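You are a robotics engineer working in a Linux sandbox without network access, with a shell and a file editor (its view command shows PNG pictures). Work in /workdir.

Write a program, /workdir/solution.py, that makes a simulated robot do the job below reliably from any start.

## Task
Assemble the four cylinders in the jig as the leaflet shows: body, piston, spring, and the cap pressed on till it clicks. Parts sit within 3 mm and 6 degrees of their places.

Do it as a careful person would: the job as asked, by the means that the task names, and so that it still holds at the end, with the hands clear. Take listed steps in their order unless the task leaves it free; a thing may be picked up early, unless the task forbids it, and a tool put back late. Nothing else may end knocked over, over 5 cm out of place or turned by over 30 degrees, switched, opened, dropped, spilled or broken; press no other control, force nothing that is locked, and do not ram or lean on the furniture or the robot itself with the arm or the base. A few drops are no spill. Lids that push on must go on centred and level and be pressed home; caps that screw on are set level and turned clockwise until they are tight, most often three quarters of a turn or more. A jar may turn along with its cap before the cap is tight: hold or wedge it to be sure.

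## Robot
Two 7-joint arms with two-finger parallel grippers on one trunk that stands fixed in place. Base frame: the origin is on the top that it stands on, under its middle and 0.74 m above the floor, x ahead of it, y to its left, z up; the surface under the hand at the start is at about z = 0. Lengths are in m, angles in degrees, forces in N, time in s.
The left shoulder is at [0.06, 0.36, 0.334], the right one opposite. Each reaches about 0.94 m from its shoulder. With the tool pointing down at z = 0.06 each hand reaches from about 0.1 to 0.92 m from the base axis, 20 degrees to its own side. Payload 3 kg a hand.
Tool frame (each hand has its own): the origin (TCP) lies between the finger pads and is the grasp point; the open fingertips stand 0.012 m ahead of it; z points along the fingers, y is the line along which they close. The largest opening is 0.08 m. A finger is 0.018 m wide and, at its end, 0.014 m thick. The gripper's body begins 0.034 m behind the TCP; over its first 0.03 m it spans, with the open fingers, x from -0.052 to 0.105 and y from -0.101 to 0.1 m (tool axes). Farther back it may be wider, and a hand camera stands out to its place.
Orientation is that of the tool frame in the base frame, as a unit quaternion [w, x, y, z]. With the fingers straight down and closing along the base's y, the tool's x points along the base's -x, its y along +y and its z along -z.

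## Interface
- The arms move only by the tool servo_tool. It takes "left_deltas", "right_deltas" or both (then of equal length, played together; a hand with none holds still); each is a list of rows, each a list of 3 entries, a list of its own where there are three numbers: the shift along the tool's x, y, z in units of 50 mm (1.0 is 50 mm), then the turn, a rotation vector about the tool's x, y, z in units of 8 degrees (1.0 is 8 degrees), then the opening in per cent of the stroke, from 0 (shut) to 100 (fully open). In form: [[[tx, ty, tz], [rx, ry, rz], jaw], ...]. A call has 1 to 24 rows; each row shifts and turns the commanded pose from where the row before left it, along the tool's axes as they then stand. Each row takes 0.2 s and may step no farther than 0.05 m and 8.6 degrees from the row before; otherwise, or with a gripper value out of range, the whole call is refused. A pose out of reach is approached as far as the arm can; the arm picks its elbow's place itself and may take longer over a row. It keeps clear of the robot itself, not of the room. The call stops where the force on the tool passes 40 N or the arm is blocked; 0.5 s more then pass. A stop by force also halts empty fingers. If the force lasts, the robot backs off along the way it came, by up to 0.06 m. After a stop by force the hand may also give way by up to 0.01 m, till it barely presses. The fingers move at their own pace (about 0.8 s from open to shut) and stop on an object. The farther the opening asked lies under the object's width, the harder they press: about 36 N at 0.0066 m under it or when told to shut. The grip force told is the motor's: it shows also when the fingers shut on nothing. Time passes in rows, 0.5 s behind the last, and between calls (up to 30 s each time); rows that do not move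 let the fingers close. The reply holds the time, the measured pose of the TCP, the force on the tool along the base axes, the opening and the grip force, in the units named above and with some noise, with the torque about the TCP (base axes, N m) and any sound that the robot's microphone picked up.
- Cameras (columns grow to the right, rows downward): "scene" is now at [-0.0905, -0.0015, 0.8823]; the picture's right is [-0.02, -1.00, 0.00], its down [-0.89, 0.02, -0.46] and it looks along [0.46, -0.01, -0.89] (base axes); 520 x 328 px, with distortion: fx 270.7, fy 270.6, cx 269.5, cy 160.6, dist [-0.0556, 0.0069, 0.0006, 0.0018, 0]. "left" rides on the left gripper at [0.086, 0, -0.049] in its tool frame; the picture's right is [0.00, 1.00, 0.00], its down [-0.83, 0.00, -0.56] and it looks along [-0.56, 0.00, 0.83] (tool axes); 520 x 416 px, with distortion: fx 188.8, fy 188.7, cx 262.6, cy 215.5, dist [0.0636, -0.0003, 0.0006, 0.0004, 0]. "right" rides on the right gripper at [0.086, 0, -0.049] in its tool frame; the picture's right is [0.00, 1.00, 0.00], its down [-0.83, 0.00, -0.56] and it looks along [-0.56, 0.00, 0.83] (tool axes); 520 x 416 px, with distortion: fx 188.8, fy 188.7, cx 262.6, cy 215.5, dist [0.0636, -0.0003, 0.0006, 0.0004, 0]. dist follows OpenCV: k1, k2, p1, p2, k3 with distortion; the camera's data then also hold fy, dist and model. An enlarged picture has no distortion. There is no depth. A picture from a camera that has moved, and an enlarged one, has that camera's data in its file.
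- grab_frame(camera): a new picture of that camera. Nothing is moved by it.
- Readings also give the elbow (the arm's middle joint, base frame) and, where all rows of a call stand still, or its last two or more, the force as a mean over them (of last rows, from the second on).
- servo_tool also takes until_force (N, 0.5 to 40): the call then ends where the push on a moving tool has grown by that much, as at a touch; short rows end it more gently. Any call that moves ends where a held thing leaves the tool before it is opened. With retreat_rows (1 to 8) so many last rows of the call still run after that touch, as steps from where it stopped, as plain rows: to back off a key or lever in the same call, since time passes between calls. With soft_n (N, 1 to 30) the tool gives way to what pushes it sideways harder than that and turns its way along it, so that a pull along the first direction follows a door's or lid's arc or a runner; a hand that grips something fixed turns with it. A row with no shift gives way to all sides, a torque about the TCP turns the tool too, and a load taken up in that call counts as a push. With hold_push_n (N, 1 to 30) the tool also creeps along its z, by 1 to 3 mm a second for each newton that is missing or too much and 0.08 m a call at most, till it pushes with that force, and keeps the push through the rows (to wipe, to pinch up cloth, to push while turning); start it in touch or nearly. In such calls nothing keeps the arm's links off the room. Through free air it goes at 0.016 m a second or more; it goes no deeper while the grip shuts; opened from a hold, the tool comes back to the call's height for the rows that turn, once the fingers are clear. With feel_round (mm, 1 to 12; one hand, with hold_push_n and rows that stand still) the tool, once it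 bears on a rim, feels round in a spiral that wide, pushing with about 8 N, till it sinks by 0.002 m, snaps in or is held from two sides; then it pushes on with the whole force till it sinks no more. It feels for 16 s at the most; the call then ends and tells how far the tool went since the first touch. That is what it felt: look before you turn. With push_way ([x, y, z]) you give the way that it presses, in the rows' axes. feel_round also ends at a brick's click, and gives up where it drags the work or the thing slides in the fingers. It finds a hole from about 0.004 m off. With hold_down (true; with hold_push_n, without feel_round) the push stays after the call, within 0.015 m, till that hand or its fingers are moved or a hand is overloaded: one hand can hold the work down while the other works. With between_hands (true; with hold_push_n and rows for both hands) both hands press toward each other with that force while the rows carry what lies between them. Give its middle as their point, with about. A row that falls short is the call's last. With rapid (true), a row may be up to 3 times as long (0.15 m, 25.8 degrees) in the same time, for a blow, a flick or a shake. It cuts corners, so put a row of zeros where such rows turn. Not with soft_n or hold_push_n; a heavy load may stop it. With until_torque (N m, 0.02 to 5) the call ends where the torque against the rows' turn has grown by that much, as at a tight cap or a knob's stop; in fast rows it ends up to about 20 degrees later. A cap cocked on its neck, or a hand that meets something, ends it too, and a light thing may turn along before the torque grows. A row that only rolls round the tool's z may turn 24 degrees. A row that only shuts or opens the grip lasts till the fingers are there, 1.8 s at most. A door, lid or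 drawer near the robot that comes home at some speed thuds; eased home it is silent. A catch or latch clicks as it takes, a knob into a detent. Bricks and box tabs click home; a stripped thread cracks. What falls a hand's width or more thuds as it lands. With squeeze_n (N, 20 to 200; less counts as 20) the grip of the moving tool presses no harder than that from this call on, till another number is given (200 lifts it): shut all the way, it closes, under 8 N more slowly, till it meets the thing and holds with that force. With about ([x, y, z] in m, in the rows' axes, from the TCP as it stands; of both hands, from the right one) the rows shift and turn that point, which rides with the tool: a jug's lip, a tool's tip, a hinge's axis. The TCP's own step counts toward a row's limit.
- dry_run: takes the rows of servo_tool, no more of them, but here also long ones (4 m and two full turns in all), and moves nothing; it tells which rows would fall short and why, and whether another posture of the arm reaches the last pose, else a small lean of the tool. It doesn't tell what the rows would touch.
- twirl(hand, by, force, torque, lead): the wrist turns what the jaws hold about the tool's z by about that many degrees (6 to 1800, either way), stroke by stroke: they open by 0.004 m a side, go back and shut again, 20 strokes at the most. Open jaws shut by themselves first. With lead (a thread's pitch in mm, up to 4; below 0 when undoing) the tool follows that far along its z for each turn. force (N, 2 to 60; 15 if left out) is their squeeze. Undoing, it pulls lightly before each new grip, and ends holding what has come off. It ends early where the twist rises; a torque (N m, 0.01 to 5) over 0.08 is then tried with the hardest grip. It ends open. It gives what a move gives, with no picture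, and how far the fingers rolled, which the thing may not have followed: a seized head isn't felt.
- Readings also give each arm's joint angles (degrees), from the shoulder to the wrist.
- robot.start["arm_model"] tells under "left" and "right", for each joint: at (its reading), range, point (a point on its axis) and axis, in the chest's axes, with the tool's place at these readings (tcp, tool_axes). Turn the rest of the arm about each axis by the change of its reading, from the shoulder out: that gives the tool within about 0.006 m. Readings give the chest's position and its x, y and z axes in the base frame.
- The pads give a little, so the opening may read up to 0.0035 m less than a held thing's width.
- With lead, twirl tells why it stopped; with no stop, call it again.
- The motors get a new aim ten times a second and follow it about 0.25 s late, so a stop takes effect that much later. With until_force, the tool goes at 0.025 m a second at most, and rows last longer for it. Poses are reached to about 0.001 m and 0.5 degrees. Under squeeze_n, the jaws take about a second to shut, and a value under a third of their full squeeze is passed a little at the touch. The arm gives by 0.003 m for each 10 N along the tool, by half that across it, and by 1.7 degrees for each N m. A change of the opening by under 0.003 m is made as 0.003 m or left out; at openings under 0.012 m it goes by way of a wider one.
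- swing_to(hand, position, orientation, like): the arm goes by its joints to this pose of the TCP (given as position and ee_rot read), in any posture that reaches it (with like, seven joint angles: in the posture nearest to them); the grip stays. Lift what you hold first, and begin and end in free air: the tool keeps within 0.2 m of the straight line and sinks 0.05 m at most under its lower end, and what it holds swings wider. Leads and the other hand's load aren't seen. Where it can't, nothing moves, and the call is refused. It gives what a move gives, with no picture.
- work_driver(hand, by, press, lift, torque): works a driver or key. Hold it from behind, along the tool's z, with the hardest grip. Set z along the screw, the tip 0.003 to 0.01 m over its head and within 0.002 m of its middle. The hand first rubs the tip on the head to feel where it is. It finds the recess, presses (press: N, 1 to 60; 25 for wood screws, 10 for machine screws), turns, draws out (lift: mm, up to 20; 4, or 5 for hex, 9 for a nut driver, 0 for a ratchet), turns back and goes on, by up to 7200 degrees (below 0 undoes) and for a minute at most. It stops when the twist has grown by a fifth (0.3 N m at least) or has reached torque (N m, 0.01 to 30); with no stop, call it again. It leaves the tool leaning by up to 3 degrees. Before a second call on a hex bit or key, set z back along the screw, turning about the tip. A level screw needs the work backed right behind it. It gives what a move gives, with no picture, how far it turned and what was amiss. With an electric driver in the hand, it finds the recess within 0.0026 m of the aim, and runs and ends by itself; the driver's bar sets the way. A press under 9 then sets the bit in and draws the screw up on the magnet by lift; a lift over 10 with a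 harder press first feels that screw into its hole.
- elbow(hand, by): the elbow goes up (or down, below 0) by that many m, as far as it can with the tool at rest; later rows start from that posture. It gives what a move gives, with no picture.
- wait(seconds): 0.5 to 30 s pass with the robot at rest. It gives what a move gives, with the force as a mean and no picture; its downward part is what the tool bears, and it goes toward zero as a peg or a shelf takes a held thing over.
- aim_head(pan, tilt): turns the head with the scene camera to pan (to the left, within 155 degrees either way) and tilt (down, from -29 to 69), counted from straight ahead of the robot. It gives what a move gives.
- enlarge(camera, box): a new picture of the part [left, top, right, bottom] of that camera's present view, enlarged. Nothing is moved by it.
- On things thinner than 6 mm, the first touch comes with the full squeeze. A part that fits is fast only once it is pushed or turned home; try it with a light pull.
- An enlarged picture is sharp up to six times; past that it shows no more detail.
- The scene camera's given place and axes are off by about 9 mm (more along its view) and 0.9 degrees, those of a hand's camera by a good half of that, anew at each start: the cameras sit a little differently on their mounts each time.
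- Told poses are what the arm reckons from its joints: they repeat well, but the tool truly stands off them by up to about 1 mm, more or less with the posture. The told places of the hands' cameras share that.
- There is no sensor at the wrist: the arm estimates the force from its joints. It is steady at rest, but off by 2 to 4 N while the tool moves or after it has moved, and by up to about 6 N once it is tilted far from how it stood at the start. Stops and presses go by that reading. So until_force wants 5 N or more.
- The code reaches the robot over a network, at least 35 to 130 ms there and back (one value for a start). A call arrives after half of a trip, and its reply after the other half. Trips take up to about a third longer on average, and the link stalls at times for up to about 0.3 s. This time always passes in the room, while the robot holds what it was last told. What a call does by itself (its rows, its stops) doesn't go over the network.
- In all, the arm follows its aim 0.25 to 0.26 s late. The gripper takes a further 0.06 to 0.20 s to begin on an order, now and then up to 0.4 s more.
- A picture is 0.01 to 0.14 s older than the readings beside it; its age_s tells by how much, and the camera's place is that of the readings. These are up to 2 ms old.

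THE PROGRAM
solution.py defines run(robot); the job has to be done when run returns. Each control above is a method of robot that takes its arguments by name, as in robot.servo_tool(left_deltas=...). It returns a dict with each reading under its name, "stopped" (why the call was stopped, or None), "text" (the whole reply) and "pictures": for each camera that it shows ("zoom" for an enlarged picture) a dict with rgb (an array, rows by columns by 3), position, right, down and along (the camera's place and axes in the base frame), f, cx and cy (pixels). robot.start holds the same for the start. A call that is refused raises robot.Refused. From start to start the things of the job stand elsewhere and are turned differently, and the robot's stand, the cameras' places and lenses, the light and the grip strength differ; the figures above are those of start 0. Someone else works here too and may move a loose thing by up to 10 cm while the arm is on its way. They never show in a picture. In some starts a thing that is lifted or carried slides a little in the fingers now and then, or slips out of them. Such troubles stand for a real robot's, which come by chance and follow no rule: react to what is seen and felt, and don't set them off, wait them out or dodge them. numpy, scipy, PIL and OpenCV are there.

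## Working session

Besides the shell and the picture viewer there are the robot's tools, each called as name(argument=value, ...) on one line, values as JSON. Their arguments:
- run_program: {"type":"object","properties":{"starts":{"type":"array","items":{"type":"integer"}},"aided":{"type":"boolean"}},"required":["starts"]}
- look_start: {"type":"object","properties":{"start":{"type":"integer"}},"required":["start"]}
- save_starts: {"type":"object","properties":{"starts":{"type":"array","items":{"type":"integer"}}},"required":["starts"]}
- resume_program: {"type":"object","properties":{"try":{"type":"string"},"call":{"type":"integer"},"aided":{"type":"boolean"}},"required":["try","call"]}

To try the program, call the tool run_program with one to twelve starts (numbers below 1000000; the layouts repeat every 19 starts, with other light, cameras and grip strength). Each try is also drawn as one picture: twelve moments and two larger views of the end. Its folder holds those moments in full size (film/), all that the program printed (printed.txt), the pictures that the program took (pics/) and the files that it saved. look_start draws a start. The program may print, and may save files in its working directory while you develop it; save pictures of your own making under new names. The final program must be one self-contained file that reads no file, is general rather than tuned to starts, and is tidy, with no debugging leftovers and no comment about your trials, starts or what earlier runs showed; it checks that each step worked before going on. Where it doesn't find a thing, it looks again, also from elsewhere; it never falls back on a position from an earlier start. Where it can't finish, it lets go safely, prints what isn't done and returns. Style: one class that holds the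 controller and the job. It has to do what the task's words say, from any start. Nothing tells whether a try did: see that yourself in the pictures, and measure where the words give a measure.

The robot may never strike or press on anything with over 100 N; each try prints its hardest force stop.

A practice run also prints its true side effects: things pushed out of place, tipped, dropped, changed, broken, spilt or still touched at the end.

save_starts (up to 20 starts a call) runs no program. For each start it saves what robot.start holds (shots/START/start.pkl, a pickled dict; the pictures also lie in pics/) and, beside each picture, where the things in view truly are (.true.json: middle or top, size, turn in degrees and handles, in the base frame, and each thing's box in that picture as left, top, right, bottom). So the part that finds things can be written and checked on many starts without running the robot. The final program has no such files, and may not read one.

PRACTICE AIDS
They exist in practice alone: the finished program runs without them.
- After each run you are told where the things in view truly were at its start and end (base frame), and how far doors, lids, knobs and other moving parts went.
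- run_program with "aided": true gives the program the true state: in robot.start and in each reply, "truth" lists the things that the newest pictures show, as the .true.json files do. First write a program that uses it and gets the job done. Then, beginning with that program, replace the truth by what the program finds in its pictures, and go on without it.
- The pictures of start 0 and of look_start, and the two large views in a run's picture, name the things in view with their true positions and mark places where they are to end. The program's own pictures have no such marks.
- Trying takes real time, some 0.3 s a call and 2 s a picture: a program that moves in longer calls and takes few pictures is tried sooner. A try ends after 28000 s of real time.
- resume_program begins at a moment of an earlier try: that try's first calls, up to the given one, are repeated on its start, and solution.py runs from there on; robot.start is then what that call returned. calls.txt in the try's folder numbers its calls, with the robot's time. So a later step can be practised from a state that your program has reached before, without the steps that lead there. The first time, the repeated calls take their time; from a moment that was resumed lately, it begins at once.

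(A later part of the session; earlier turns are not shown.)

run_program(starts=[0,1,2,3,4,5,6,7,8,9], aided=true)

```text
start 0: the program ran to its end; ended at 99 s after 105 calls; force stops 0; side effects: none; picture: runs/013_start0/film.png
truly, at the start (base frame, m): black cylinder body middle [0.368, 0.18, 0.041], turned -90.0 degrees; small silver piston middle [0.397, -0.223, 0.024], turned -91.0 degrees; return spring middle [0.39, 0.07, 0.007], turned 67.0 degrees; red cylinder body middle [0.431, 0.343, 0.017], turned -89.0 degrees; large black piston middle [0.277, -0.22, 0.024], turned -91.0 degrees; return spring middle [0.521, -0.101, 0.007], turned -16.0 degrees; silver cylinder body middle [0.287, 0.341, 0.017], turned -89.0 degrees; large black piston middle [0.457, -0.225, 0.024], turned -91.0 degrees; return spring middle [0.389, 0.241, 0.007], turned -171.0 degrees; black cylinder body middle [0.359, 0.342, 0.017], turned -89.0 degrees; small silver piston middle [0.337, -0.222, 0.024], turned -91.0 degrees; return spring middle [0.512, 0.03, 0.007], turned 144.0 degrees; blue end cap middle [0.219, -0.415, 0.01], turned -87.0 degrees; blue end cap middle [0.287, -0.412, 0.01], turned -87.0 degrees; blue end cap middle [0.355, -0.408, 0.01], turned -87.0 degrees; blue end cap middle [0.423, -0.405, 0.01], turned -87.0 degrees
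truly, at the end (base frame, m): black cylinder body middle [0.368, 0.18, 0.041], turned -90.0 degrees; small silver piston middle [0.397, -0.223, 0.024], turned -91.0 degrees; return spring middle [0.39, 0.07, 0.007], turned 67.0 degrees; red cylinder body middle [0.431, 0.343, 0.017], turned -89.0 degrees; large black piston middle [0.277, -0.22, 0.024], turned -91.0 degrees; return spring middle [0.521, -0.101, 0.007], turned -16.0 degrees; silver cylinder body middle [0.287, 0.341, 0.017], turned -89.0 degrees; large black piston middle [0.457, -0.225, 0.024], turned -91.0 degrees; return spring middle [0.389, 0.241, 0.007], turned -171.0 degrees; black cylinder body middle [0.359, 0.342, 0.017], turned -89.0 degrees; small silver piston middle [0.337, -0.222, 0.024], turned -91.0 degrees; return spring middle [0.512, 0.03, 0.007], turned 144.0 degrees; blue end cap middle [0.219, -0.415, 0.01], turned -87.0 degrees; blue end cap middle [0.287, -0.412, 0.01], turned -87.0 degrees; blue end cap middle [0.355, -0.408, 0.01], turned -87.0 degrees; blue end cap middle [0.423, -0.405, 0.01], turned -87.0 degrees
left mount [ 2.7232  1.6335 -6.3156] [-0.2527 -0.5522 -0.2407] jig [260.8977 -20.8047  14.       0.6156]
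right mount [ 1.8578  0.1064 -5.0014] [-0.0803  0.4852 -0.2302] jig [261.5019 -19.4338  14.       2.0458]
[((0.39, 0.07, 0.007), 90, 67.0), ((0.521, -0.101, 0.007), 0, -16.0), ((0.389, 0.241, 0.007), 0, -171.0), ((0.512, 0.03, 0.007), 0, 144.0)]

start 1: the program ran to its end; ended at 119 s after 111 calls; force stops 0; side effects: none; picture: runs/013_start1/film.png
truly, at the start (base frame, m): black cylinder body middle [0.368, 0.28, 0.041], turned -90.0 degrees; small silver piston middle [0.357, -0.155, 0.024], turned -89.0 degrees; red cylinder body middle [0.533, 0.422, 0.017], turned -74.0 degrees; large black piston middle [0.237, -0.157, 0.024], turned -89.0 degrees; return spring middle [0.515, 0.034, 0.007], turned 80.0 degrees; silver cylinder body middle [0.394, 0.382, 0.017], turned -74.0 degrees; large black piston middle [0.417, -0.154, 0.024], turned -89.0 degrees; black cylinder body middle [0.463, 0.402, 0.017], turned -74.0 degrees; small silver piston middle [0.297, -0.156, 0.024], turned -89.0 degrees; blue end cap middle [0.184, -0.272, 0.01], turned -92.0 degrees; blue end cap middle [0.252, -0.275, 0.01], turned -92.0 degrees; blue end cap middle [0.319, -0.278, 0.01], turned -92.0 degrees; blue end cap middle [0.387, -0.281, 0.01], turned -92.0 degrees; leaflet middle [0.649, 0.011, 0.133], turned -89.0 degrees; pressure gauge middle [0.473, 0.537, 0.027], turned -90.0 degrees; green air coupling middle [0.473, 0.593, 0.027], turned -90.0 degrees
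truly, at the end (base frame, m): black cylinder body middle [0.368, 0.28, 0.041], turned -90.0 degrees; small silver piston middle [0.357, -0.155, 0.024], turned -89.0 degrees; red cylinder body middle [0.533, 0.422, 0.017], turned -74.0 degrees; large black piston middle [0.237, -0.157, 0.024], turned -89.0 degrees; return spring middle [0.515, 0.034, 0.007], turned 80.0 degrees; silver cylinder body middle [0.394, 0.382, 0.017], turned -74.0 degrees; large black piston middle [0.417, -0.154, 0.024], turned -89.0 degrees; return spring middle [0.136, -0.221, 0.007], turned -151.0 degrees; black cylinder body middle [0.463, 0.402, 0.017], turned -74.0 degrees; small silver piston middle [0.297, -0.156, 0.024], turned -89.0 degrees; return spring middle [0.395, -0.343, 0.007], turned 170.0 degrees; blue end cap middle [0.184, -0.272, 0.01], turned -92.0 degrees; blue end cap middle [0.252, -0.275, 0.01], turned -92.0 degrees; blue end cap middle [0.319, -0.278, 0.01], turned -92.0 degrees; blue end cap middle [0.387, -0.281, 0.01], turned -92.0 degrees
left mount [-3.4072  2.3458  9.6439] [-0.0075  0.3559  0.3556] jig [261.8797  79.8711  14.       2.0379]
right mount [-1.3222 -3.4511  1.7789] [-0.3042 -0.1094 -0.4203] jig [261.5972  79.3352  14.       1.9397]
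[((0.176, 0.005, 0.007), 0, -19.0), ((0.515, 0.034, 0.007), 0, 80.0), ((0.136, -0.221, 0.007), 90, -151.0), ((0.395, -0.343, 0.007), 90, 170.0)]

start 2: the program ran to its end; ended at 114 s after 104 calls; force stops 0; side effects: none; picture: runs/013_start2/film.png
truly, at the start (base frame, m): black cylinder body middle [0.368, -0.02, 0.041], turned -90.0 degrees; small silver piston middle [0.428, -0.44, 0.024], turned -89.0 degrees; red cylinder body middle [0.405, 0.117, 0.017], turned -91.0 degrees; large black piston middle [0.308, -0.442, 0.024], turned -89.0 degrees; silver cylinder body middle [0.261, 0.119, 0.017], turned -91.0 degrees; large black piston middle [0.488, -0.44, 0.024], turned -89.0 degrees; return spring middle [0.483, -0.168, 0.007], turned 33.0 degrees; black cylinder body middle [0.333, 0.118, 0.017], turned -91.0 degrees; small silver piston middle [0.368, -0.441, 0.024], turned -89.0 degrees; return spring middle [0.507, -0.661, 0.007], turned 70.0 degrees; blue end cap middle [0.232, -0.559, 0.01], turned -98.0 degrees; blue end cap middle [0.299, -0.568, 0.01], turned -98.0 degrees; blue end cap middle [0.367, -0.577, 0.01], turned -98.0 degrees; blue end cap middle [0.434, -0.586, 0.01], turned -98.0 degrees; leaflet middle [0.648, -0.296, 0.133], turned -91.0 degrees; long green tray middle [0.398, -0.441, 0.005], turned -89.0 degrees
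truly, at the end (base frame, m): black cylinder body middle [0.368, -0.02, 0.041], turned -90.0 degrees; small silver piston middle [0.428, -0.44, 0.024], turned -89.0 degrees; return spring middle [0.437, 0.095, 0.01], turned -91.0 degrees; red cylinder body middle [0.405, 0.117, 0.017], turned -91.0 degrees; large black piston middle [0.308, -0.442, 0.024], turned -89.0 degrees; return spring middle [0.145, -0.023, 0.007], turned -132.0 degrees; silver cylinder body middle [0.261, 0.119, 0.017], turned -91.0 degrees; large black piston middle [0.488, -0.44, 0.024], turned -89.0 degrees; return spring middle [0.483, -0.168, 0.007], turned 33.0 degrees; black cylinder body middle [0.333, 0.118, 0.017], turned -91.0 degrees; small silver piston middle [0.368, -0.441, 0.024], turned -89.0 degrees; return spring middle [0.507, -0.661, 0.007], turned 70.0 degrees; blue end cap middle [0.232, -0.559, 0.01], turned -98.0 degrees; blue end cap middle [0.299, -0.568, 0.01], turned -98.0 degrees; blue end cap middle [0.367, -0.577, 0.01], turned -98.0 degrees; blue end cap middle [0.434, -0.586, 0.01], turned -98.0 degrees
left mount [ 0.8156 -0.2839  7.6274] [0.3175 0.4164 0.6824] jig [ 260.756  -220.1999   14.       -2.1147]
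right mount [ 0.6122 -2.2461  0.3503] [-0.1476  0.1079 -0.4598] jig [ 261.5497 -218.8066   14.        0.1098]
[((0.145, -0.023, 0.007), 0, -132.0), ((0.483, -0.168, 0.007), 0, 33.0), ((0.507, -0.661, 0.007), 0, 70.0), ((0.437, 0.095, 0.01), 90, -91.0)]

start 3: the program ran to its end; ended at 106 s after 103 calls; force stops 0; side effects: none; picture: runs/013_start3/film.png
truly, at the start (base frame, m): black cylinder body middle [0.368, 0.18, 0.041], turned -90.0 degrees; small silver piston middle [0.318, -0.262, 0.024], turned -98.0 degrees; return spring middle [0.49, 0.386, 0.007], turned -73.0 degrees; red cylinder body middle [0.406, 0.308, 0.017], turned -96.0 degrees; large black piston middle [0.2, -0.244, 0.024], turned -98.0 degrees; silver cylinder body middle [0.263, 0.322, 0.017], turned -96.0 degrees; large black piston middle [0.378, -0.271, 0.024], turned -98.0 degrees; return spring middle [0.464, -0.088, 0.007], turned -82.0 degrees; black cylinder body middle [0.334, 0.315, 0.017], turned -96.0 degrees; small silver piston middle [0.259, -0.253, 0.024], turned -98.0 degrees; blue end cap middle [0.272, -0.403, 0.01], turned -93.0 degrees; blue end cap middle [0.34, -0.407, 0.01], turned -93.0 degrees; blue end cap middle [0.408, -0.411, 0.01], turned -93.0 degrees; blue end cap middle [0.476, -0.415, 0.01], turned -93.0 degrees; pressure gauge middle [0.473, 0.437, 0.027], turned -90.0 degrees; leaflet middle [0.642, -0.08, 0.133], turned -90.0 degrees
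truly, at the end (base frame, m): black cylinder body middle [0.368, 0.18, 0.041], turned -90.0 degrees; small silver piston middle [0.318, -0.262, 0.024], turned -98.0 degrees; return spring middle [0.49, 0.386, 0.007], turned -73.0 degrees; red cylinder body middle [0.406, 0.308, 0.017], turned -96.0 degrees; large black piston middle [0.2, -0.244, 0.024], turned -98.0 degrees; silver cylinder body middle [0.263, 0.322, 0.017], turned -96.0 degrees; large black piston middle [0.378, -0.271, 0.024], turned -98.0 degrees; return spring middle [0.464, -0.088, 0.007], turned -82.0 degrees; black cylinder body middle [0.334, 0.315, 0.017], turned -96.0 degrees; small silver piston middle [0.259, -0.253, 0.024], turned -98.0 degrees; return spring middle [0.148, -0.019, 0.007], turned -20.0 degrees; blue end cap middle [0.272, -0.403, 0.01], turned -93.0 degrees; blue end cap middle [0.34, -0.407, 0.01], turned -93.0 degrees; blue end cap middle [0.408, -0.411, 0.01], turned -93.0 degrees; blue end cap middle [0.476, -0.415, 0.01], turned -93.0 degrees
left mount [ 3.4392 -2.7598  4.7328] [-0.3743 -0.5727  0.4199] jig [261.5599 -20.5049  14.      -0.6453]
right mount [2.6053 1.1336 2.2088] [ 0.5198 -0.1596 -0.6282] jig [261.1319 -19.588   14.       0.4332]
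[((0.49, 0.386, 0.007), 0, -73.0), ((0.144, -0.102, 0.007), 0, -27.0), ((0.464, -0.088, 0.007), 0, -82.0), ((0.148, -0.019, 0.007), 0, -20.0)]

start 4: the program ran to its end; ended at 115 s after 107 calls; force stops 0; side effects: none; picture: runs/013_start4/film.png
truly, at the start (base frame, m): black cylinder body middle [0.368, 0.23, 0.041], turned -90.0 degrees; small silver piston middle [0.346, -0.186, 0.024], turned -85.0 degrees; red cylinder body middle [0.361, 0.339, 0.017], turned -108.0 degrees; large black piston middle [0.227, -0.196, 0.024], turned -85.0 degrees; return spring middle [0.506, 0.133, 0.007], turned 158.0 degrees; silver cylinder body middle [0.223, 0.382, 0.017], turned -108.0 degrees; large black piston middle [0.406, -0.181, 0.024], turned -85.0 degrees; black cylinder body middle [0.292, 0.36, 0.017], turned -108.0 degrees; small silver piston middle [0.287, -0.191, 0.024], turned -85.0 degrees; blue end cap middle [0.286, -0.318, 0.01], turned -101.0 degrees; blue end cap middle [0.352, -0.331, 0.01], turned -101.0 degrees; blue end cap middle [0.419, -0.344, 0.01], turned -101.0 degrees; blue end cap middle [0.486, -0.357, 0.01], turned -101.0 degrees; leaflet middle [0.647, -0.027, 0.133], turned -91.0 degrees; pressure gauge middle [0.473, 0.487, 0.027], turned -90.0 degrees; green air coupling middle [0.473, 0.543, 0.027], turned -90.0 degrees
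truly, at the end (base frame, m): black cylinder body middle [0.368, 0.23, 0.041], turned -90.0 degrees; small silver piston middle [0.346, -0.186, 0.024], turned -85.0 degrees; return spring middle [0.13, 0.063, 0.007], turned 23.0 degrees; red cylinder body middle [0.361, 0.339, 0.017], turned -108.0 degrees; large black piston middle [0.227, -0.196, 0.024], turned -85.0 degrees; return spring middle [0.506, 0.133, 0.007], turned 158.0 degrees; silver cylinder body middle [0.223, 0.382, 0.017], turned -108.0 degrees; large black piston middle [0.406, -0.181, 0.024], turned -85.0 degrees; return spring middle [0.156, 0.135, 0.007], turned 175.0 degrees; black cylinder body middle [0.292, 0.36, 0.017], turned -108.0 degrees; small silver piston middle [0.287, -0.191, 0.024], turned -85.0 degrees; return spring middle [0.446, -0.216, 0.017], turned -48.0 degrees; blue end cap middle [0.286, -0.318, 0.01], turned -101.0 degrees; blue end cap middle [0.352, -0.331, 0.01], turned -101.0 degrees; blue end cap middle [0.419, -0.344, 0.01], turned -101.0 degrees; blue end cap middle [0.486, -0.357, 0.01], turned -101.0 degrees
left mount [-3.2784 -5.4669  7.9167] [-0.435   0.0254 -0.7031] jig [260.8705  30.0871  14.       0.7141]
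right mount [10.9529 -5.6302  6.0779] [ 0.216  -0.2941 -0.3395] jig [262.3972  30.1912  14.      -2.1013]
[((0.13, 0.063, 0.007), 0, 23.0), ((0.506, 0.133, 0.007), 0, 158.0), ((0.156, 0.135, 0.007), 0, 175.0), ((0.446, -0.216, 0.017), 0, -48.0)]

start 5: the program ran to its end; ended at 99 s after 105 calls; force stops 0; side effects: none; picture: runs/013_start5/film.png
truly, at the start (base frame, m): black cylinder body middle [0.388, 0.181, 0.043], turned 93.0 degrees; small silver piston middle [0.404, -0.262, 0.024], turned -90.0 degrees; red cylinder body middle [0.469, 0.305, 0.017], turned -80.0 degrees; large black piston middle [0.284, -0.261, 0.024], turned -90.0 degrees; return spring middle [0.484, -0.006, 0.007], turned 131.0 degrees; silver cylinder body middle [0.327, 0.28, 0.017], turned -80.0 degrees; large black piston middle [0.464, -0.262, 0.024], turned -90.0 degrees; return spring middle [0.575, -0.365, 0.007], turned 88.0 degrees; black cylinder body middle [0.398, 0.292, 0.017], turned -80.0 degrees; small silver piston middle [0.344, -0.261, 0.024], turned -90.0 degrees; blue end cap middle [0.316, -0.39, 0.01], turned -89.0 degrees; blue end cap middle [0.384, -0.389, 0.01], turned -89.0 degrees; blue end cap middle [0.452, -0.387, 0.01], turned -89.0 degrees; blue end cap middle [0.52, -0.386, 0.01], turned -89.0 degrees; leaflet middle [0.642, -0.08, 0.133], turned -90.0 degrees; pressure gauge middle [0.473, 0.437, 0.027], turned -90.0 degrees
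truly, at the end (base frame, m): black cylinder body middle [0.388, 0.181, 0.043], turned 93.0 degrees; small silver piston middle [0.404, -0.262, 0.024], turned -90.0 degrees; return spring middle [0.165, -0.005, 0.007], turned 122.0 degrees; red cylinder body middle [0.469, 0.305, 0.017], turned -80.0 degrees; large black piston middle [0.284, -0.261, 0.024], turned -90.0 degrees; return spring middle [0.484, -0.006, 0.007], turned 131.0 degrees; silver cylinder body middle [0.327, 0.28, 0.017], turned -80.0 degrees; large black piston middle [0.464, -0.262, 0.024], turned -90.0 degrees; black cylinder body middle [0.398, 0.292, 0.017], turned -80.0 degrees; small silver piston middle [0.344, -0.261, 0.024], turned -90.0 degrees; return spring middle [0.374, -0.316, 0.007], turned -6.0 degrees; blue end cap middle [0.316, -0.39, 0.01], turned -89.0 degrees; blue end cap middle [0.384, -0.389, 0.01], turned -89.0 degrees; blue end cap middle [0.452, -0.387, 0.01], turned -89.0 degrees; blue end cap middle [0.52, -0.386, 0.01], turned -89.0 degrees
left mount [  5.6838  -5.1219 -13.9346] [ 0.3087  0.5711 -0.098 ] jig [261.6417 -19.8575  14.      -0.8865]
right mount [ 3.4563  1.8653 -1.4753] [-0.1894  0.1304  0.1148] jig [261.8792 -20.6195  14.      -1.2696]
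[((0.165, -0.005, 0.007), 0, 122.0), ((0.484, -0.006, 0.007), 0, 131.0), ((0.575, -0.365, 0.007), 90, 88.0), ((0.374, -0.316, 0.007), 90, -6.0)]

start 6: the program ran to its end; ended at 112 s after 114 calls; force stops 0; side effects: none; picture: runs/013_start6/film.png
truly, at the start (base frame, m): black cylinder body middle [0.375, 0.281, 0.041], turned -85.0 degrees; small silver piston middle [0.339, -0.136, 0.024], turned -80.0 degrees; red cylinder body middle [0.444, 0.42, 0.017], turned -68.0 degrees; large black piston middle [0.221, -0.157, 0.024], turned -80.0 degrees; return spring middle [0.515, 0.184, 0.007], turned -172.0 degrees; silver cylinder body middle [0.31, 0.366, 0.017], turned -68.0 degrees; large black piston middle [0.398, -0.126, 0.024], turned -80.0 degrees; return spring middle [0.467, -0.059, 0.007], turned -96.0 degrees; black cylinder body middle [0.377, 0.393, 0.017], turned -68.0 degrees; small silver piston middle [0.28, -0.147, 0.024], turned -80.0 degrees; blue end cap middle [0.232, -0.309, 0.01], turned -81.0 degrees; blue end cap middle [0.299, -0.298, 0.01], turned -81.0 degrees; blue end cap middle [0.366, -0.287, 0.01], turned -81.0 degrees; blue end cap middle [0.434, -0.276, 0.01], turned -81.0 degrees; leaflet middle [0.646, 0.026, 0.133], turned -92.0 degrees; pressure gauge middle [0.473, 0.537, 0.027], turned -90.0 degrees
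truly, at the end (base frame, m): black cylinder body middle [0.375, 0.281, 0.041], turned -85.0 degrees; small silver piston middle [0.339, -0.136, 0.024], turned -80.0 degrees; return spring middle [0.313, -0.173, 0.011], turned -156.0 degrees; red cylinder body middle [0.444, 0.42, 0.017], turned -68.0 degrees; large black piston middle [0.221, -0.157, 0.024], turned -80.0 degrees; return spring middle [0.515, 0.184, 0.007], turned -172.0 degrees; silver cylinder body middle [0.31, 0.366, 0.017], turned -68.0 degrees; large black piston middle [0.398, -0.126, 0.024], turned -80.0 degrees; return spring middle [0.467, -0.059, 0.007], turned -96.0 degrees; black cylinder body middle [0.377, 0.393, 0.017], turned -68.0 degrees; small silver piston middle [0.28, -0.147, 0.024], turned -80.0 degrees; return spring middle [0.369, 0.03, 0.007], turned 33.0 degrees; blue end cap middle [0.232, -0.309, 0.01], turned -81.0 degrees; blue end cap middle [0.299, -0.298, 0.01], turned -81.0 degrees; blue end cap middle [0.366, -0.287, 0.01], turned -81.0 degrees; blue end cap middle [0.434, -0.276, 0.01], turned -81.0 degrees
left mount [-2.0102 -0.1912  4.637 ] [-0.1507  0.602  -0.109 ] jig [261.6481  79.6877  14.      -1.6753]
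right mount [  1.1001   0.2456 -11.6254] [ 0.4234  0.0814 -0.2477] jig [260.6336  80.2583  14.       0.2114]
[((0.313, -0.173, 0.011), 0, -156.0), ((0.515, 0.184, 0.007), 0, -172.0), ((0.467, -0.059, 0.007), 0, -96.0), ((0.369, 0.03, 0.007), 0, 33.0)]

start 7: the program ran to its end; ended at 96 s after 103 calls; force stops 0; side effects: none; picture: runs/013_start7/film.png
truly, at the start (base frame, m): black cylinder body middle [0.368, 0.18, 0.041], turned -90.0 degrees; small silver piston middle [0.33, -0.215, 0.024], turned -84.0 degrees; red cylinder body middle [0.458, 0.327, 0.017], turned -90.0 degrees; large black piston middle [0.211, -0.227, 0.024], turned -84.0 degrees; return spring middle [0.536, 0.281, 0.007], turned -65.0 degrees; silver cylinder body middle [0.314, 0.327, 0.017], turned -90.0 degrees; large black piston middle [0.39, -0.21, 0.024], turned -84.0 degrees; black cylinder body middle [0.386, 0.327, 0.017], turned -90.0 degrees; small silver piston middle [0.271, -0.221, 0.024], turned -84.0 degrees; blue end cap middle [0.288, -0.359, 0.01], turned -91.0 degrees; blue end cap middle [0.356, -0.36, 0.01], turned -91.0 degrees; blue end cap middle [0.424, -0.362, 0.01], turned -91.0 degrees; blue end cap middle [0.492, -0.363, 0.01], turned -91.0 degrees; leaflet middle [0.634, -0.082, 0.133], turned -89.0 degrees; spring holder middle [0.413, -0.02, 0.009], turned -90.0 degrees; pressure gauge middle [0.473, 0.437, 0.027], turned -90.0 degrees
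truly, at the end (base frame, m): black cylinder body middle [0.368, 0.18, 0.041], turned -90.0 degrees; small silver piston middle [0.33, -0.215, 0.024], turned -84.0 degrees; return spring middle [0.189, 0.199, 0.007], turned -150.0 degrees; red cylinder body middle [0.458, 0.327, 0.017], turned -90.0 degrees; large black piston middle [0.211, -0.227, 0.024], turned -84.0 degrees; return spring middle [0.536, 0.281, 0.007], turned -65.0 degrees; silver cylinder body middle [0.314, 0.327, 0.017], turned -90.0 degrees; large black piston middle [0.39, -0.21, 0.024], turned -84.0 degrees; return spring middle [0.209, 0.01, 0.007], turned -64.0 degrees; black cylinder body middle [0.386, 0.327, 0.017], turned -90.0 degrees; small silver piston middle [0.271, -0.221, 0.024], turned -84.0 degrees; blue end cap middle [0.288, -0.359, 0.01], turned -91.0 degrees; blue end cap middle [0.356, -0.36, 0.01], turned -91.0 degrees; blue end cap middle [0.424, -0.362, 0.01], turned -91.0 degrees; blue end cap middle [0.492, -0.363, 0.01], turned -91.0 degrees
left mount [  3.4638  -2.2056 -14.2539] [ 0.2608  0.176  -0.1393] jig [262.0151 -19.9485  14.      -0.9136]
right mount [-2.7457 -7.1192  7.1912] [ 0.2312  0.2571 -0.2749] jig [262.7055 -20.2486  14.      -2.69  ]
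[((0.189, 0.199, 0.007), 0, -150.0), ((0.209, 0.01, 0.007), 0, -64.0), ((0.364, -0.427, 0.007), 0, -163.0), ((0.536, 0.281, 0.007), 0, -65.0)]

start 8: the program ran to its end; ended at 106 s after 107 calls; force stops 0; side effects: none; picture: runs/013_start8/film.png
truly, at the start (base frame, m): black cylinder body middle [0.368, 0.23, 0.041], turned -90.0 degrees; small silver piston middle [0.427, -0.205, 0.024], turned -94.0 degrees; red cylinder body middle [0.431, 0.363, 0.017], turned -95.0 degrees; large black piston middle [0.307, -0.196, 0.024], turned -94.0 degrees; return spring middle [0.486, 0.268, 0.011], turned 65.0 degrees; silver cylinder body middle [0.287, 0.376, 0.017], turned -95.0 degrees; large black piston middle [0.486, -0.21, 0.024], turned -94.0 degrees; return spring middle [0.418, 0.146, 0.007], turned -122.0 degrees; black cylinder body middle [0.359, 0.369, 0.017], turned -95.0 degrees; small silver piston middle [0.367, -0.201, 0.024], turned -94.0 degrees; return spring middle [0.37, -0.061, 0.007], turned -100.0 degrees; blue end cap middle [0.271, -0.335, 0.01], turned -101.0 degrees; blue end cap middle [0.338, -0.348, 0.01], turned -101.0 degrees; blue end cap middle [0.405, -0.361, 0.01], turned -101.0 degrees; blue end cap middle [0.472, -0.373, 0.01], turned -101.0 degrees; leaflet middle [0.642, -0.03, 0.133], turned -90.0 degrees
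truly, at the end (base frame, m): black cylinder body middle [0.368, 0.23, 0.041], turned -90.0 degrees; small silver piston middle [0.427, -0.205, 0.024], turned -94.0 degrees; return spring middle [0.181, 0.071, 0.007], turned -57.0 degrees; red cylinder body middle [0.431, 0.363, 0.017], turned -95.0 degrees; large black piston middle [0.307, -0.196, 0.024], turned -94.0 degrees; return spring middle [0.486, 0.268, 0.011], turned 65.0 degrees; silver cylinder body middle [0.287, 0.376, 0.017], turned -95.0 degrees; large black piston middle [0.486, -0.21, 0.024], turned -94.0 degrees; return spring middle [0.418, 0.146, 0.007], turned -122.0 degrees; black cylinder body middle [0.359, 0.369, 0.017], turned -95.0 degrees; small silver piston middle [0.367, -0.201, 0.024], turned -94.0 degrees; return spring middle [0.37, -0.061, 0.007], turned -100.0 degrees; blue end cap middle [0.271, -0.335, 0.01], turned -101.0 degrees; blue end cap middle [0.338, -0.348, 0.01], turned -101.0 degrees; blue end cap middle [0.405, -0.361, 0.01], turned -101.0 degrees; blue end cap middle [0.472, -0.373, 0.01], turned -101.0 degrees
left mount [1.1453 2.3055 0.9617] [-0.1334 -0.1272 -0.0142] jig [261.5088  29.9969  14.      -2.1977]
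right mount [-1.1588  0.2932  0.9416] [-0.3135 -0.386   0.3873] jig [262.5978  30.184   14.      -0.9203]
[((0.181, 0.071, 0.007), 0, -57.0), ((0.418, 0.146, 0.007), 0, -122.0), ((0.37, -0.061, 0.007), 90, -100.0), ((0.486, 0.268, 0.011), 0, 65.0)]

start 9: the program ran to its end; ended at 116 s after 109 calls; force stops 0; side effects: none; picture: runs/013_start9/film.png
truly, at the start (base frame, m): black cylinder body middle [0.318, 0.28, 0.041], turned -90.0 degrees; small silver piston middle [0.31, -0.155, 0.024], turned -90.0 degrees; return spring middle [0.389, -0.056, 0.007], turned 129.0 degrees; red cylinder body middle [0.456, 0.389, 0.017], turned -91.0 degrees; large black piston middle [0.19, -0.155, 0.024], turned -90.0 degrees; silver cylinder body middle [0.312, 0.391, 0.017], turned -91.0 degrees; large black piston middle [0.37, -0.154, 0.024], turned -90.0 degrees; return spring middle [0.446, 0.102, 0.007], turned 20.0 degrees; black cylinder body middle [0.384, 0.39, 0.017], turned -91.0 degrees; small silver piston middle [0.25, -0.155, 0.024], turned -90.0 degrees; blue end cap middle [0.212, -0.305, 0.01], turned -81.0 degrees; blue end cap middle [0.279, -0.294, 0.01], turned -81.0 degrees; blue end cap middle [0.347, -0.284, 0.01], turned -81.0 degrees; blue end cap middle [0.414, -0.274, 0.01], turned -81.0 degrees; leaflet middle [0.592, 0.02, 0.133], turned -90.0 degrees; pressure gauge middle [0.423, 0.537, 0.027], turned -90.0 degrees
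truly, at the end (base frame, m): black cylinder body middle [0.318, 0.28, 0.041], turned -90.0 degrees; small silver piston middle [0.31, -0.155, 0.024], turned -90.0 degrees; return spring middle [0.389, -0.056, 0.007], turned 129.0 degrees; red cylinder body middle [0.456, 0.389, 0.017], turned -91.0 degrees; large black piston middle [0.19, -0.155, 0.024], turned -90.0 degrees; return spring middle [0.301, 0.112, 0.007], turned -167.0 degrees; silver cylinder body middle [0.312, 0.391, 0.017], turned -91.0 degrees; large black piston middle [0.37, -0.154, 0.024], turned -90.0 degrees; return spring middle [0.446, 0.102, 0.007], turned 20.0 degrees; black cylinder body middle [0.384, 0.39, 0.017], turned -91.0 degrees; small silver piston middle [0.25, -0.155, 0.024], turned -90.0 degrees; return spring middle [0.13, 0.196, 0.007], turned -155.0 degrees; blue end cap middle [0.212, -0.305, 0.01], turned -81.0 degrees; blue end cap middle [0.279, -0.294, 0.01], turned -81.0 degrees; blue end cap middle [0.347, -0.284, 0.01], turned -81.0 degrees; blue end cap middle [0.414, -0.274, 0.01], turned -81.0 degrees
left mount [ -0.7243  -5.2451 -10.0604] [-0.2927 -0.2967  0.0859] jig [211.261   79.8711  14.      -0.4709]
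right mount [ 1.4649  3.1989 -7.2086] [0.4888 0.6392 0.3671] jig [211.1721  80.328   14.      -1.7542]
[((0.389, -0.056, 0.007), 0, 129.0), ((0.301, 0.112, 0.007), 0, -167.0), ((0.446, 0.102, 0.007), 0, 20.0), ((0.13, 0.196, 0.007), 0, -155.0)]
```

```bash
cd /workdir; ls; wc -l src/*.py dev/*.py; cat build.sh; cat src/00_head.py src/10_geom.py
```

```text
__pycache__
ba.py
build.sh
cam.py
core.py
dev
dl.py
kin.py
mont.py
pics
runs
seat.py
shots
solution.py
src
start0
t1.py
t2.py
t3.py
t4.py
t5.py
t6.py
v
xlib.py
   47 src/00_head.py
  193 src/10_geom.py
   33 src/15_fit.py
  144 src/20_motion.py
  103 src/30_travel.py
   55 src/40_calib.py
   40 dev/log.py
   42 dev/survey1.py
   31 dev/survey2.py
  688 total
#!/bin/bash
cd /workdir; cat src/*.py > core.py
if [ -n "$1" ]; then cat core.py dev/log.py dev/$1.py > solution.py; else cp core.py solution.py; fi
python3 -m py_compile solution.py
"""Assembles four pneumatic cylinders in their jig: bodies, pistons, springs, caps."""
import itertools
from types import SimpleNamespace

import cv2
import numpy as np
from scipy import ndimage
from scipy.optimize import least_squares
from scipy.spatial.transform import Rotation

HANDS = ("left", "right")
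UP = np.array([0.0, 0.0, 1.0])
STROKE = 0.08
CAMERA_ON_TOOL = np.array([0.086, 0.0, -0.049])
CAMERA_AXES = Rotation.from_euler("YZ", [-34.21, 90], degrees=True).as_matrix()

# Directions in colour space; the cameras draw brightness more sharply than hue.
YELLOW = np.array([0.0, 1.0, -1.0])
GREY = np.array([0.3, 0.59, 0.11], np.float32)
EDGE_COLOURS = np.array([GREY, [0.15, -0.15, 0], [-0.075, -0.075, 0.15]]).T

# The jig, in the frame of its label strip: x toward the seats, y along their row.
STRIP_HEIGHT = 0.014
SEAT_PITCH = 0.068
SEAT_BEHIND_STRIP = 0.0365
STRIP_SIZE = (0.016, 0.250)
LABEL_SIZE = (0.011, 0.032)

# Room (degrees) that each joint should keep from the ends of its range.
JOINT_ROOM = np.radians([20, 15, 20, 9, 18, 15, 25])
JOINT_LEAST_ROOM = np.radians([8, 8, 8, 3, 6, 6, 8])

# Views of the label strip for calibrating a hand camera: roll, tilt, distance and shift of the aim.
CALIBRATION_STANDS = [(0, 30, 0.2, (0, -0.08)), (0, 20, 0.17, (0, 0.09)), (-60, 0, 0.14, (0.04, 0.05)),
                      (0, -10, 0.11, (0.04, 0)), (60, 0, 0.14, (0.02, -0.04)), (120, 0, 0.14, (0, 0.04))]

# The map of heights: its corner, its cells' size and number.
MAP_CORNER, MAP_CELL, MAP_SHAPE = np.array([-0.4, -1.1]), 0.0025, (600, 880)
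FOOT_RADIUS = 0.113

# The hand as boxes (low and high corner) in the tool frame: body, side block, camera, wrist.
HAND_BOXES = [((-0.022, -0.102, -0.12), (0.022, 0.102, -0.034)), ((-0.053, -0.016, -0.085), (-0.02, 0.016, -0.043)),
              ((0.07, -0.013, -0.082), (0.106, 0.013, -0.047)), ((-0.045, -0.045, -0.22), (0.045, 0.045, -0.105))]


class Trouble(Exception):
    """A step that could not be done."""


def unit(vector):
    return vector / np.maximum(np.linalg.norm(vector, axis=-1, keepdims=True), 1e-12)


def turned(rotvec):
    return cv2.Rodrigues(np.asarray(rotvec, float))[0]


def turn_between(first, second):
    """The rotation vector, in the first's axes, that leads to the second orientation."""
    return Rotation.from_matrix(first.T @ second).as_rotvec()


def wrapped(angle):
    return (angle + np.pi) % (2 * np.pi) - np.pi


def heading(degrees):
    return np.array([np.cos(np.radians(degrees)), np.sin(np.radians(degrees)), 0.0])


def azimuth(vector):
    return np.degrees(np.arctan2(vector[1], vector[0]))


def tool_axes(yaw, tilt=0.0):
    """Fingers down with the camera looking toward yaw; a tilt above 0 raises the camera's side."""
    return turned(UP * np.radians(yaw)) @ np.diag([-1.0, 1.0, -1.0]) @ turned([0, np.radians(tilt), 0])


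def make_view(picture, mount=np.zeros(6)):
    """A picture with its camera model; mount is the camera's true place in its told frame."""
    u, _, vt = np.linalg.svd(np.array([picture["right"], picture["down"], picture["along"]], float).T)
    view = SimpleNamespace(
        rgb=np.asarray(picture["rgb"], np.float32), told_axes=u @ vt,
        told_place=np.array(picture["position"], float),
        focal=np.array([picture["f"], picture.get("fy", picture["f"])], float),
        centre=np.array([picture["cx"], picture["cy"]], float),
        dist=np.array(picture.get("dist", np.zeros(5)), float))
    view.smooth = cv2.GaussianBlur(view.rgb, (0, 0), 0.7)
    return remount(view, mount)


def remount(view, mount):
    view.axes = view.told_axes @ turned(mount[3:])
    view.place = view.told_place + view.told_axes @ mount[:3]
    return view


def project(view, points):
    local = (np.asarray(points) - view.place) @ view.axes
    depth = np.maximum(local[..., 2], 1e-4)
    x, y = np.clip(local[..., 0] / depth, -2.2, 2.2), np.clip(local[..., 1] / depth, -2.2, 2.2)
    k1, k2, p1, p2, k3 = view.dist
    r2 = x * x + y * y
    gain = 1 + r2 * (k1 + r2 * (k2 + r2 * k3))
    lens = [x * gain + 2 * p1 * x * y + p2 * (r2 + 2 * x * x), y * gain + p1 * (r2 + 2 * y * y) + 2 * p2 * x * y]
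    return np.stack(lens, -1) * view.focal + view.centre


def in_picture(view, pixels, border=2):
    height, width = view.rgb.shape[:2]
    return np.all((pixels >= border) & (pixels <= np.array([width, height]) - 1 - border), -1)


def sample(image, pixels):
    pixels = pixels.astype(np.float32)
    return cv2.remap(image, pixels[..., 0], pixels[..., 1], cv2.INTER_LINEAR, borderMode=cv2.BORDER_REPLICATE)


def level_grid(low, high, z, step):
    x, y = np.meshgrid(np.arange(low[0], high[0], step), np.arange(low[1], high[1], step), indexing="ij")
    return np.stack([x, y, np.full_like(x, z)], -1)


def seek_edges(view, points, tangents, reach, colour=None):
    """The strongest step across each model edge, in any colour or toward the given one: pixel, normal, strength."""
    pixels = project(view, points)
    along = unit(project(view, points + 1e-4 * tangents) - pixels)
    normals = np.stack([-along[:, 1], along[:, 0]], 1)
    offsets = np.arange(-reach - 1.5, reach + 1.6, 0.5)
    profile = sample(view.smooth, pixels[:, None] + offsets[None, :, None] * normals[:, None])
    step = profile[:, 2:] - profile[:, :-2]
    step = np.linalg.norm(step @ EDGE_COLOURS, axis=2) if colour is None else np.maximum(step @ colour, 0)
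    before, here, after, offsets = step[:, :-2], step[:, 1:-1], step[:, 2:], offsets[2:-2]
    peaks = np.where((here >= before) & (here > after), here, 0)
    best = np.argmax(peaks * np.exp(-0.5 * (offsets / reach) ** 2), 1)
    a, b, c, strength = (values[np.arange(len(points)), best] for values in (before, here, after, peaks))
    shift = offsets[best] + 0.25 * np.clip((a - c) / np.minimum(a - 2 * b + c, -1e-6), -1, 1)
    return pixels + shift[:, None] * normals, normals, strength * in_picture(view, pixels, 4)


def edge_misses(view, points, found):
    pixels, normals, strength = found
    return np.sum((project(view, points) - pixels) * normals, 1)[strength > 0]


def label_middles():
    return np.array([[0.0, (1.5 - k) * SEAT_PITCH, 0.0] for k in range(4)])


def strip_edges():
    """Points and tangents along the outlines of the strip and its labels, with yellow on the same side of all."""
    points, tangents = [], []
    for middle, size, count, way in [(np.zeros(3), STRIP_SIZE, 30, -1)] + [(m, LABEL_SIZE, 10, 1) for m in label_middles()]:
        for side in (-1, 1):
            points += [middle + [side * size[0] / 2, t * size[1], 0] for t in np.linspace(-0.4, 0.4, count)]
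            points += [middle + [t * size[0], side * size[1] / 2, 0] for t in np.linspace(-0.3, 0.3, 8)]
            tangents += [[0.0, side * way, 0.0]] * count + [[-side * way, 0.0, 0.0]] * 8
    return np.array(points), np.array(tangents)


def on_jig(jig, points):
    """Jig-frame points in the base frame; jig is the strip's x, y, z and turn."""
    return np.asarray(points) @ turned(UP * jig[3]).T + jig[:3]


def match_strip(view, low, high, turns, step):
    """The best pose of the yellow strip between two corners of the bench, and its score."""
    grid = level_grid(np.array(low) - 0.14, np.array(high) + 0.14, STRIP_HEIGHT, step)
    pixels = project(view, grid)
    red, green, blue = np.moveaxis(sample(view.smooth, pixels) + 8, -1, 0)
    yellow = (np.clip((np.minimum(red, 1.3 * green) - blue) / red, 0, 1) * in_picture(view, pixels)).astype(np.float32)
    half = int(0.14 / step)
    around = np.stack(np.meshgrid(*[np.arange(-half, half + 1) * step] * 2, indexing="ij"), -1)
    best = (-1.0, None)
    for turn in turns:
        across, along = np.moveaxis(around @ turned(UP * turn)[:2, :2], -1, 0)
        strip = (abs(across) < STRIP_SIZE[0] / 2) & (abs(along) < STRIP_SIZE[1] / 2)
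        labels = (abs(across) < LABEL_SIZE[0] / 2) & (abs(along % SEAT_PITCH - SEAT_PITCH / 2) < LABEL_SIZE[1] / 2)
        plain = strip & ~labels
        rest = (abs(across) < STRIP_SIZE[0]) & (abs(along) < STRIP_SIZE[1] / 2 + 0.008) & ~plain
        scores = cv2.matchTemplate(yellow, np.float32(plain / plain.sum() - rest / rest.sum()), cv2.TM_CCORR)
        row, column = np.unravel_index(np.argmax(scores), scores.shape)
        if scores[row, column] > best[0]:
            best = (scores[row, column], np.append(grid[row + half, column + half], turn))
    return best


def between(start, end, step, turn_step):
    """Evenly spaced poses after start, up to end, at most step (m) and turn_step (degrees) apart."""
    shift, turn = end[0] - start[0], turn_between(start[1], end[1])
    count = int(np.ceil(max(np.linalg.norm(shift) / step, np.degrees(np.linalg.norm(turn)) / turn_step, 1)))
    return [(start[0] + shift * k / count, start[1] @ turned(turn * k / count)) for k in range(1, count + 1)]


def box_skin(low, high, step):
    """Points on the faces of a box."""
    counts = np.ceil((np.array(high) - low) / step).astype(int) + 1
    cells = np.indices(counts).reshape(3, -1).T
    cells = cells[((cells == 0) | (cells == counts - 1)).any(1)]
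    return low + cells / (counts - 1) * (np.array(high) - low)


def finger_skin(opening):
    """Points on both fingers in the tool frame."""
    half = opening / 2
    finger = np.vstack([box_skin((-0.009, half, -0.008), (0.009, half + 0.014, 0.012), 0.004),
                        box_skin((-0.011, half + 0.006, -0.034), (0.011, half + 0.024, -0.016), 0.006)])
    return np.vstack([finger, finger * [1, -1, 1]])


def map_cells(points):
    cells = np.clip(np.rint((points[..., :2] - MAP_CORNER) / MAP_CELL).astype(int), 0, np.array(MAP_SHAPE) - 1)
    return cells[..., 0], cells[..., 1]


def map_places():
    return MAP_CORNER + np.moveaxis(np.indices(MAP_SHAPE), 0, -1) * MAP_CELL


def with_slopes(heights):
    """Heights with a steep skirt around them, so that room beside a thing counts as room above it."""
    rings = heights.astype(np.float32)
    sloped = rings.copy()
    for k in range(1, 7):
        shape = cv2.MORPH_CROSS if k % 2 else cv2.MORPH_RECT
        rings = cv2.dilate(rings, cv2.getStructuringElement(shape, (3, 3)))
        sloped = np.maximum(sloped, np.minimum(rings - 2 * k * MAP_CELL, rings * (1 - (k / 7) ** 2)))
    return sloped


def box_around(view, points):
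    """The part of a picture that shows these points, no smaller than is sharp when enlarged."""
    size = np.array(view.rgb.shape[1::-1])
    pixels = project(view, points).reshape(-1, 2)
    low, high = np.clip(pixels.min(0), 0, size), np.clip(pixels.max(0), 0, size)
    span = np.maximum(high - low, 0.6 * (high - low).max())
    span = np.minimum(np.maximum(span, size / 6), size)
    low = np.clip((low + high - span) / 2, 0, size - span)
    return np.r_[low, low + span]
```

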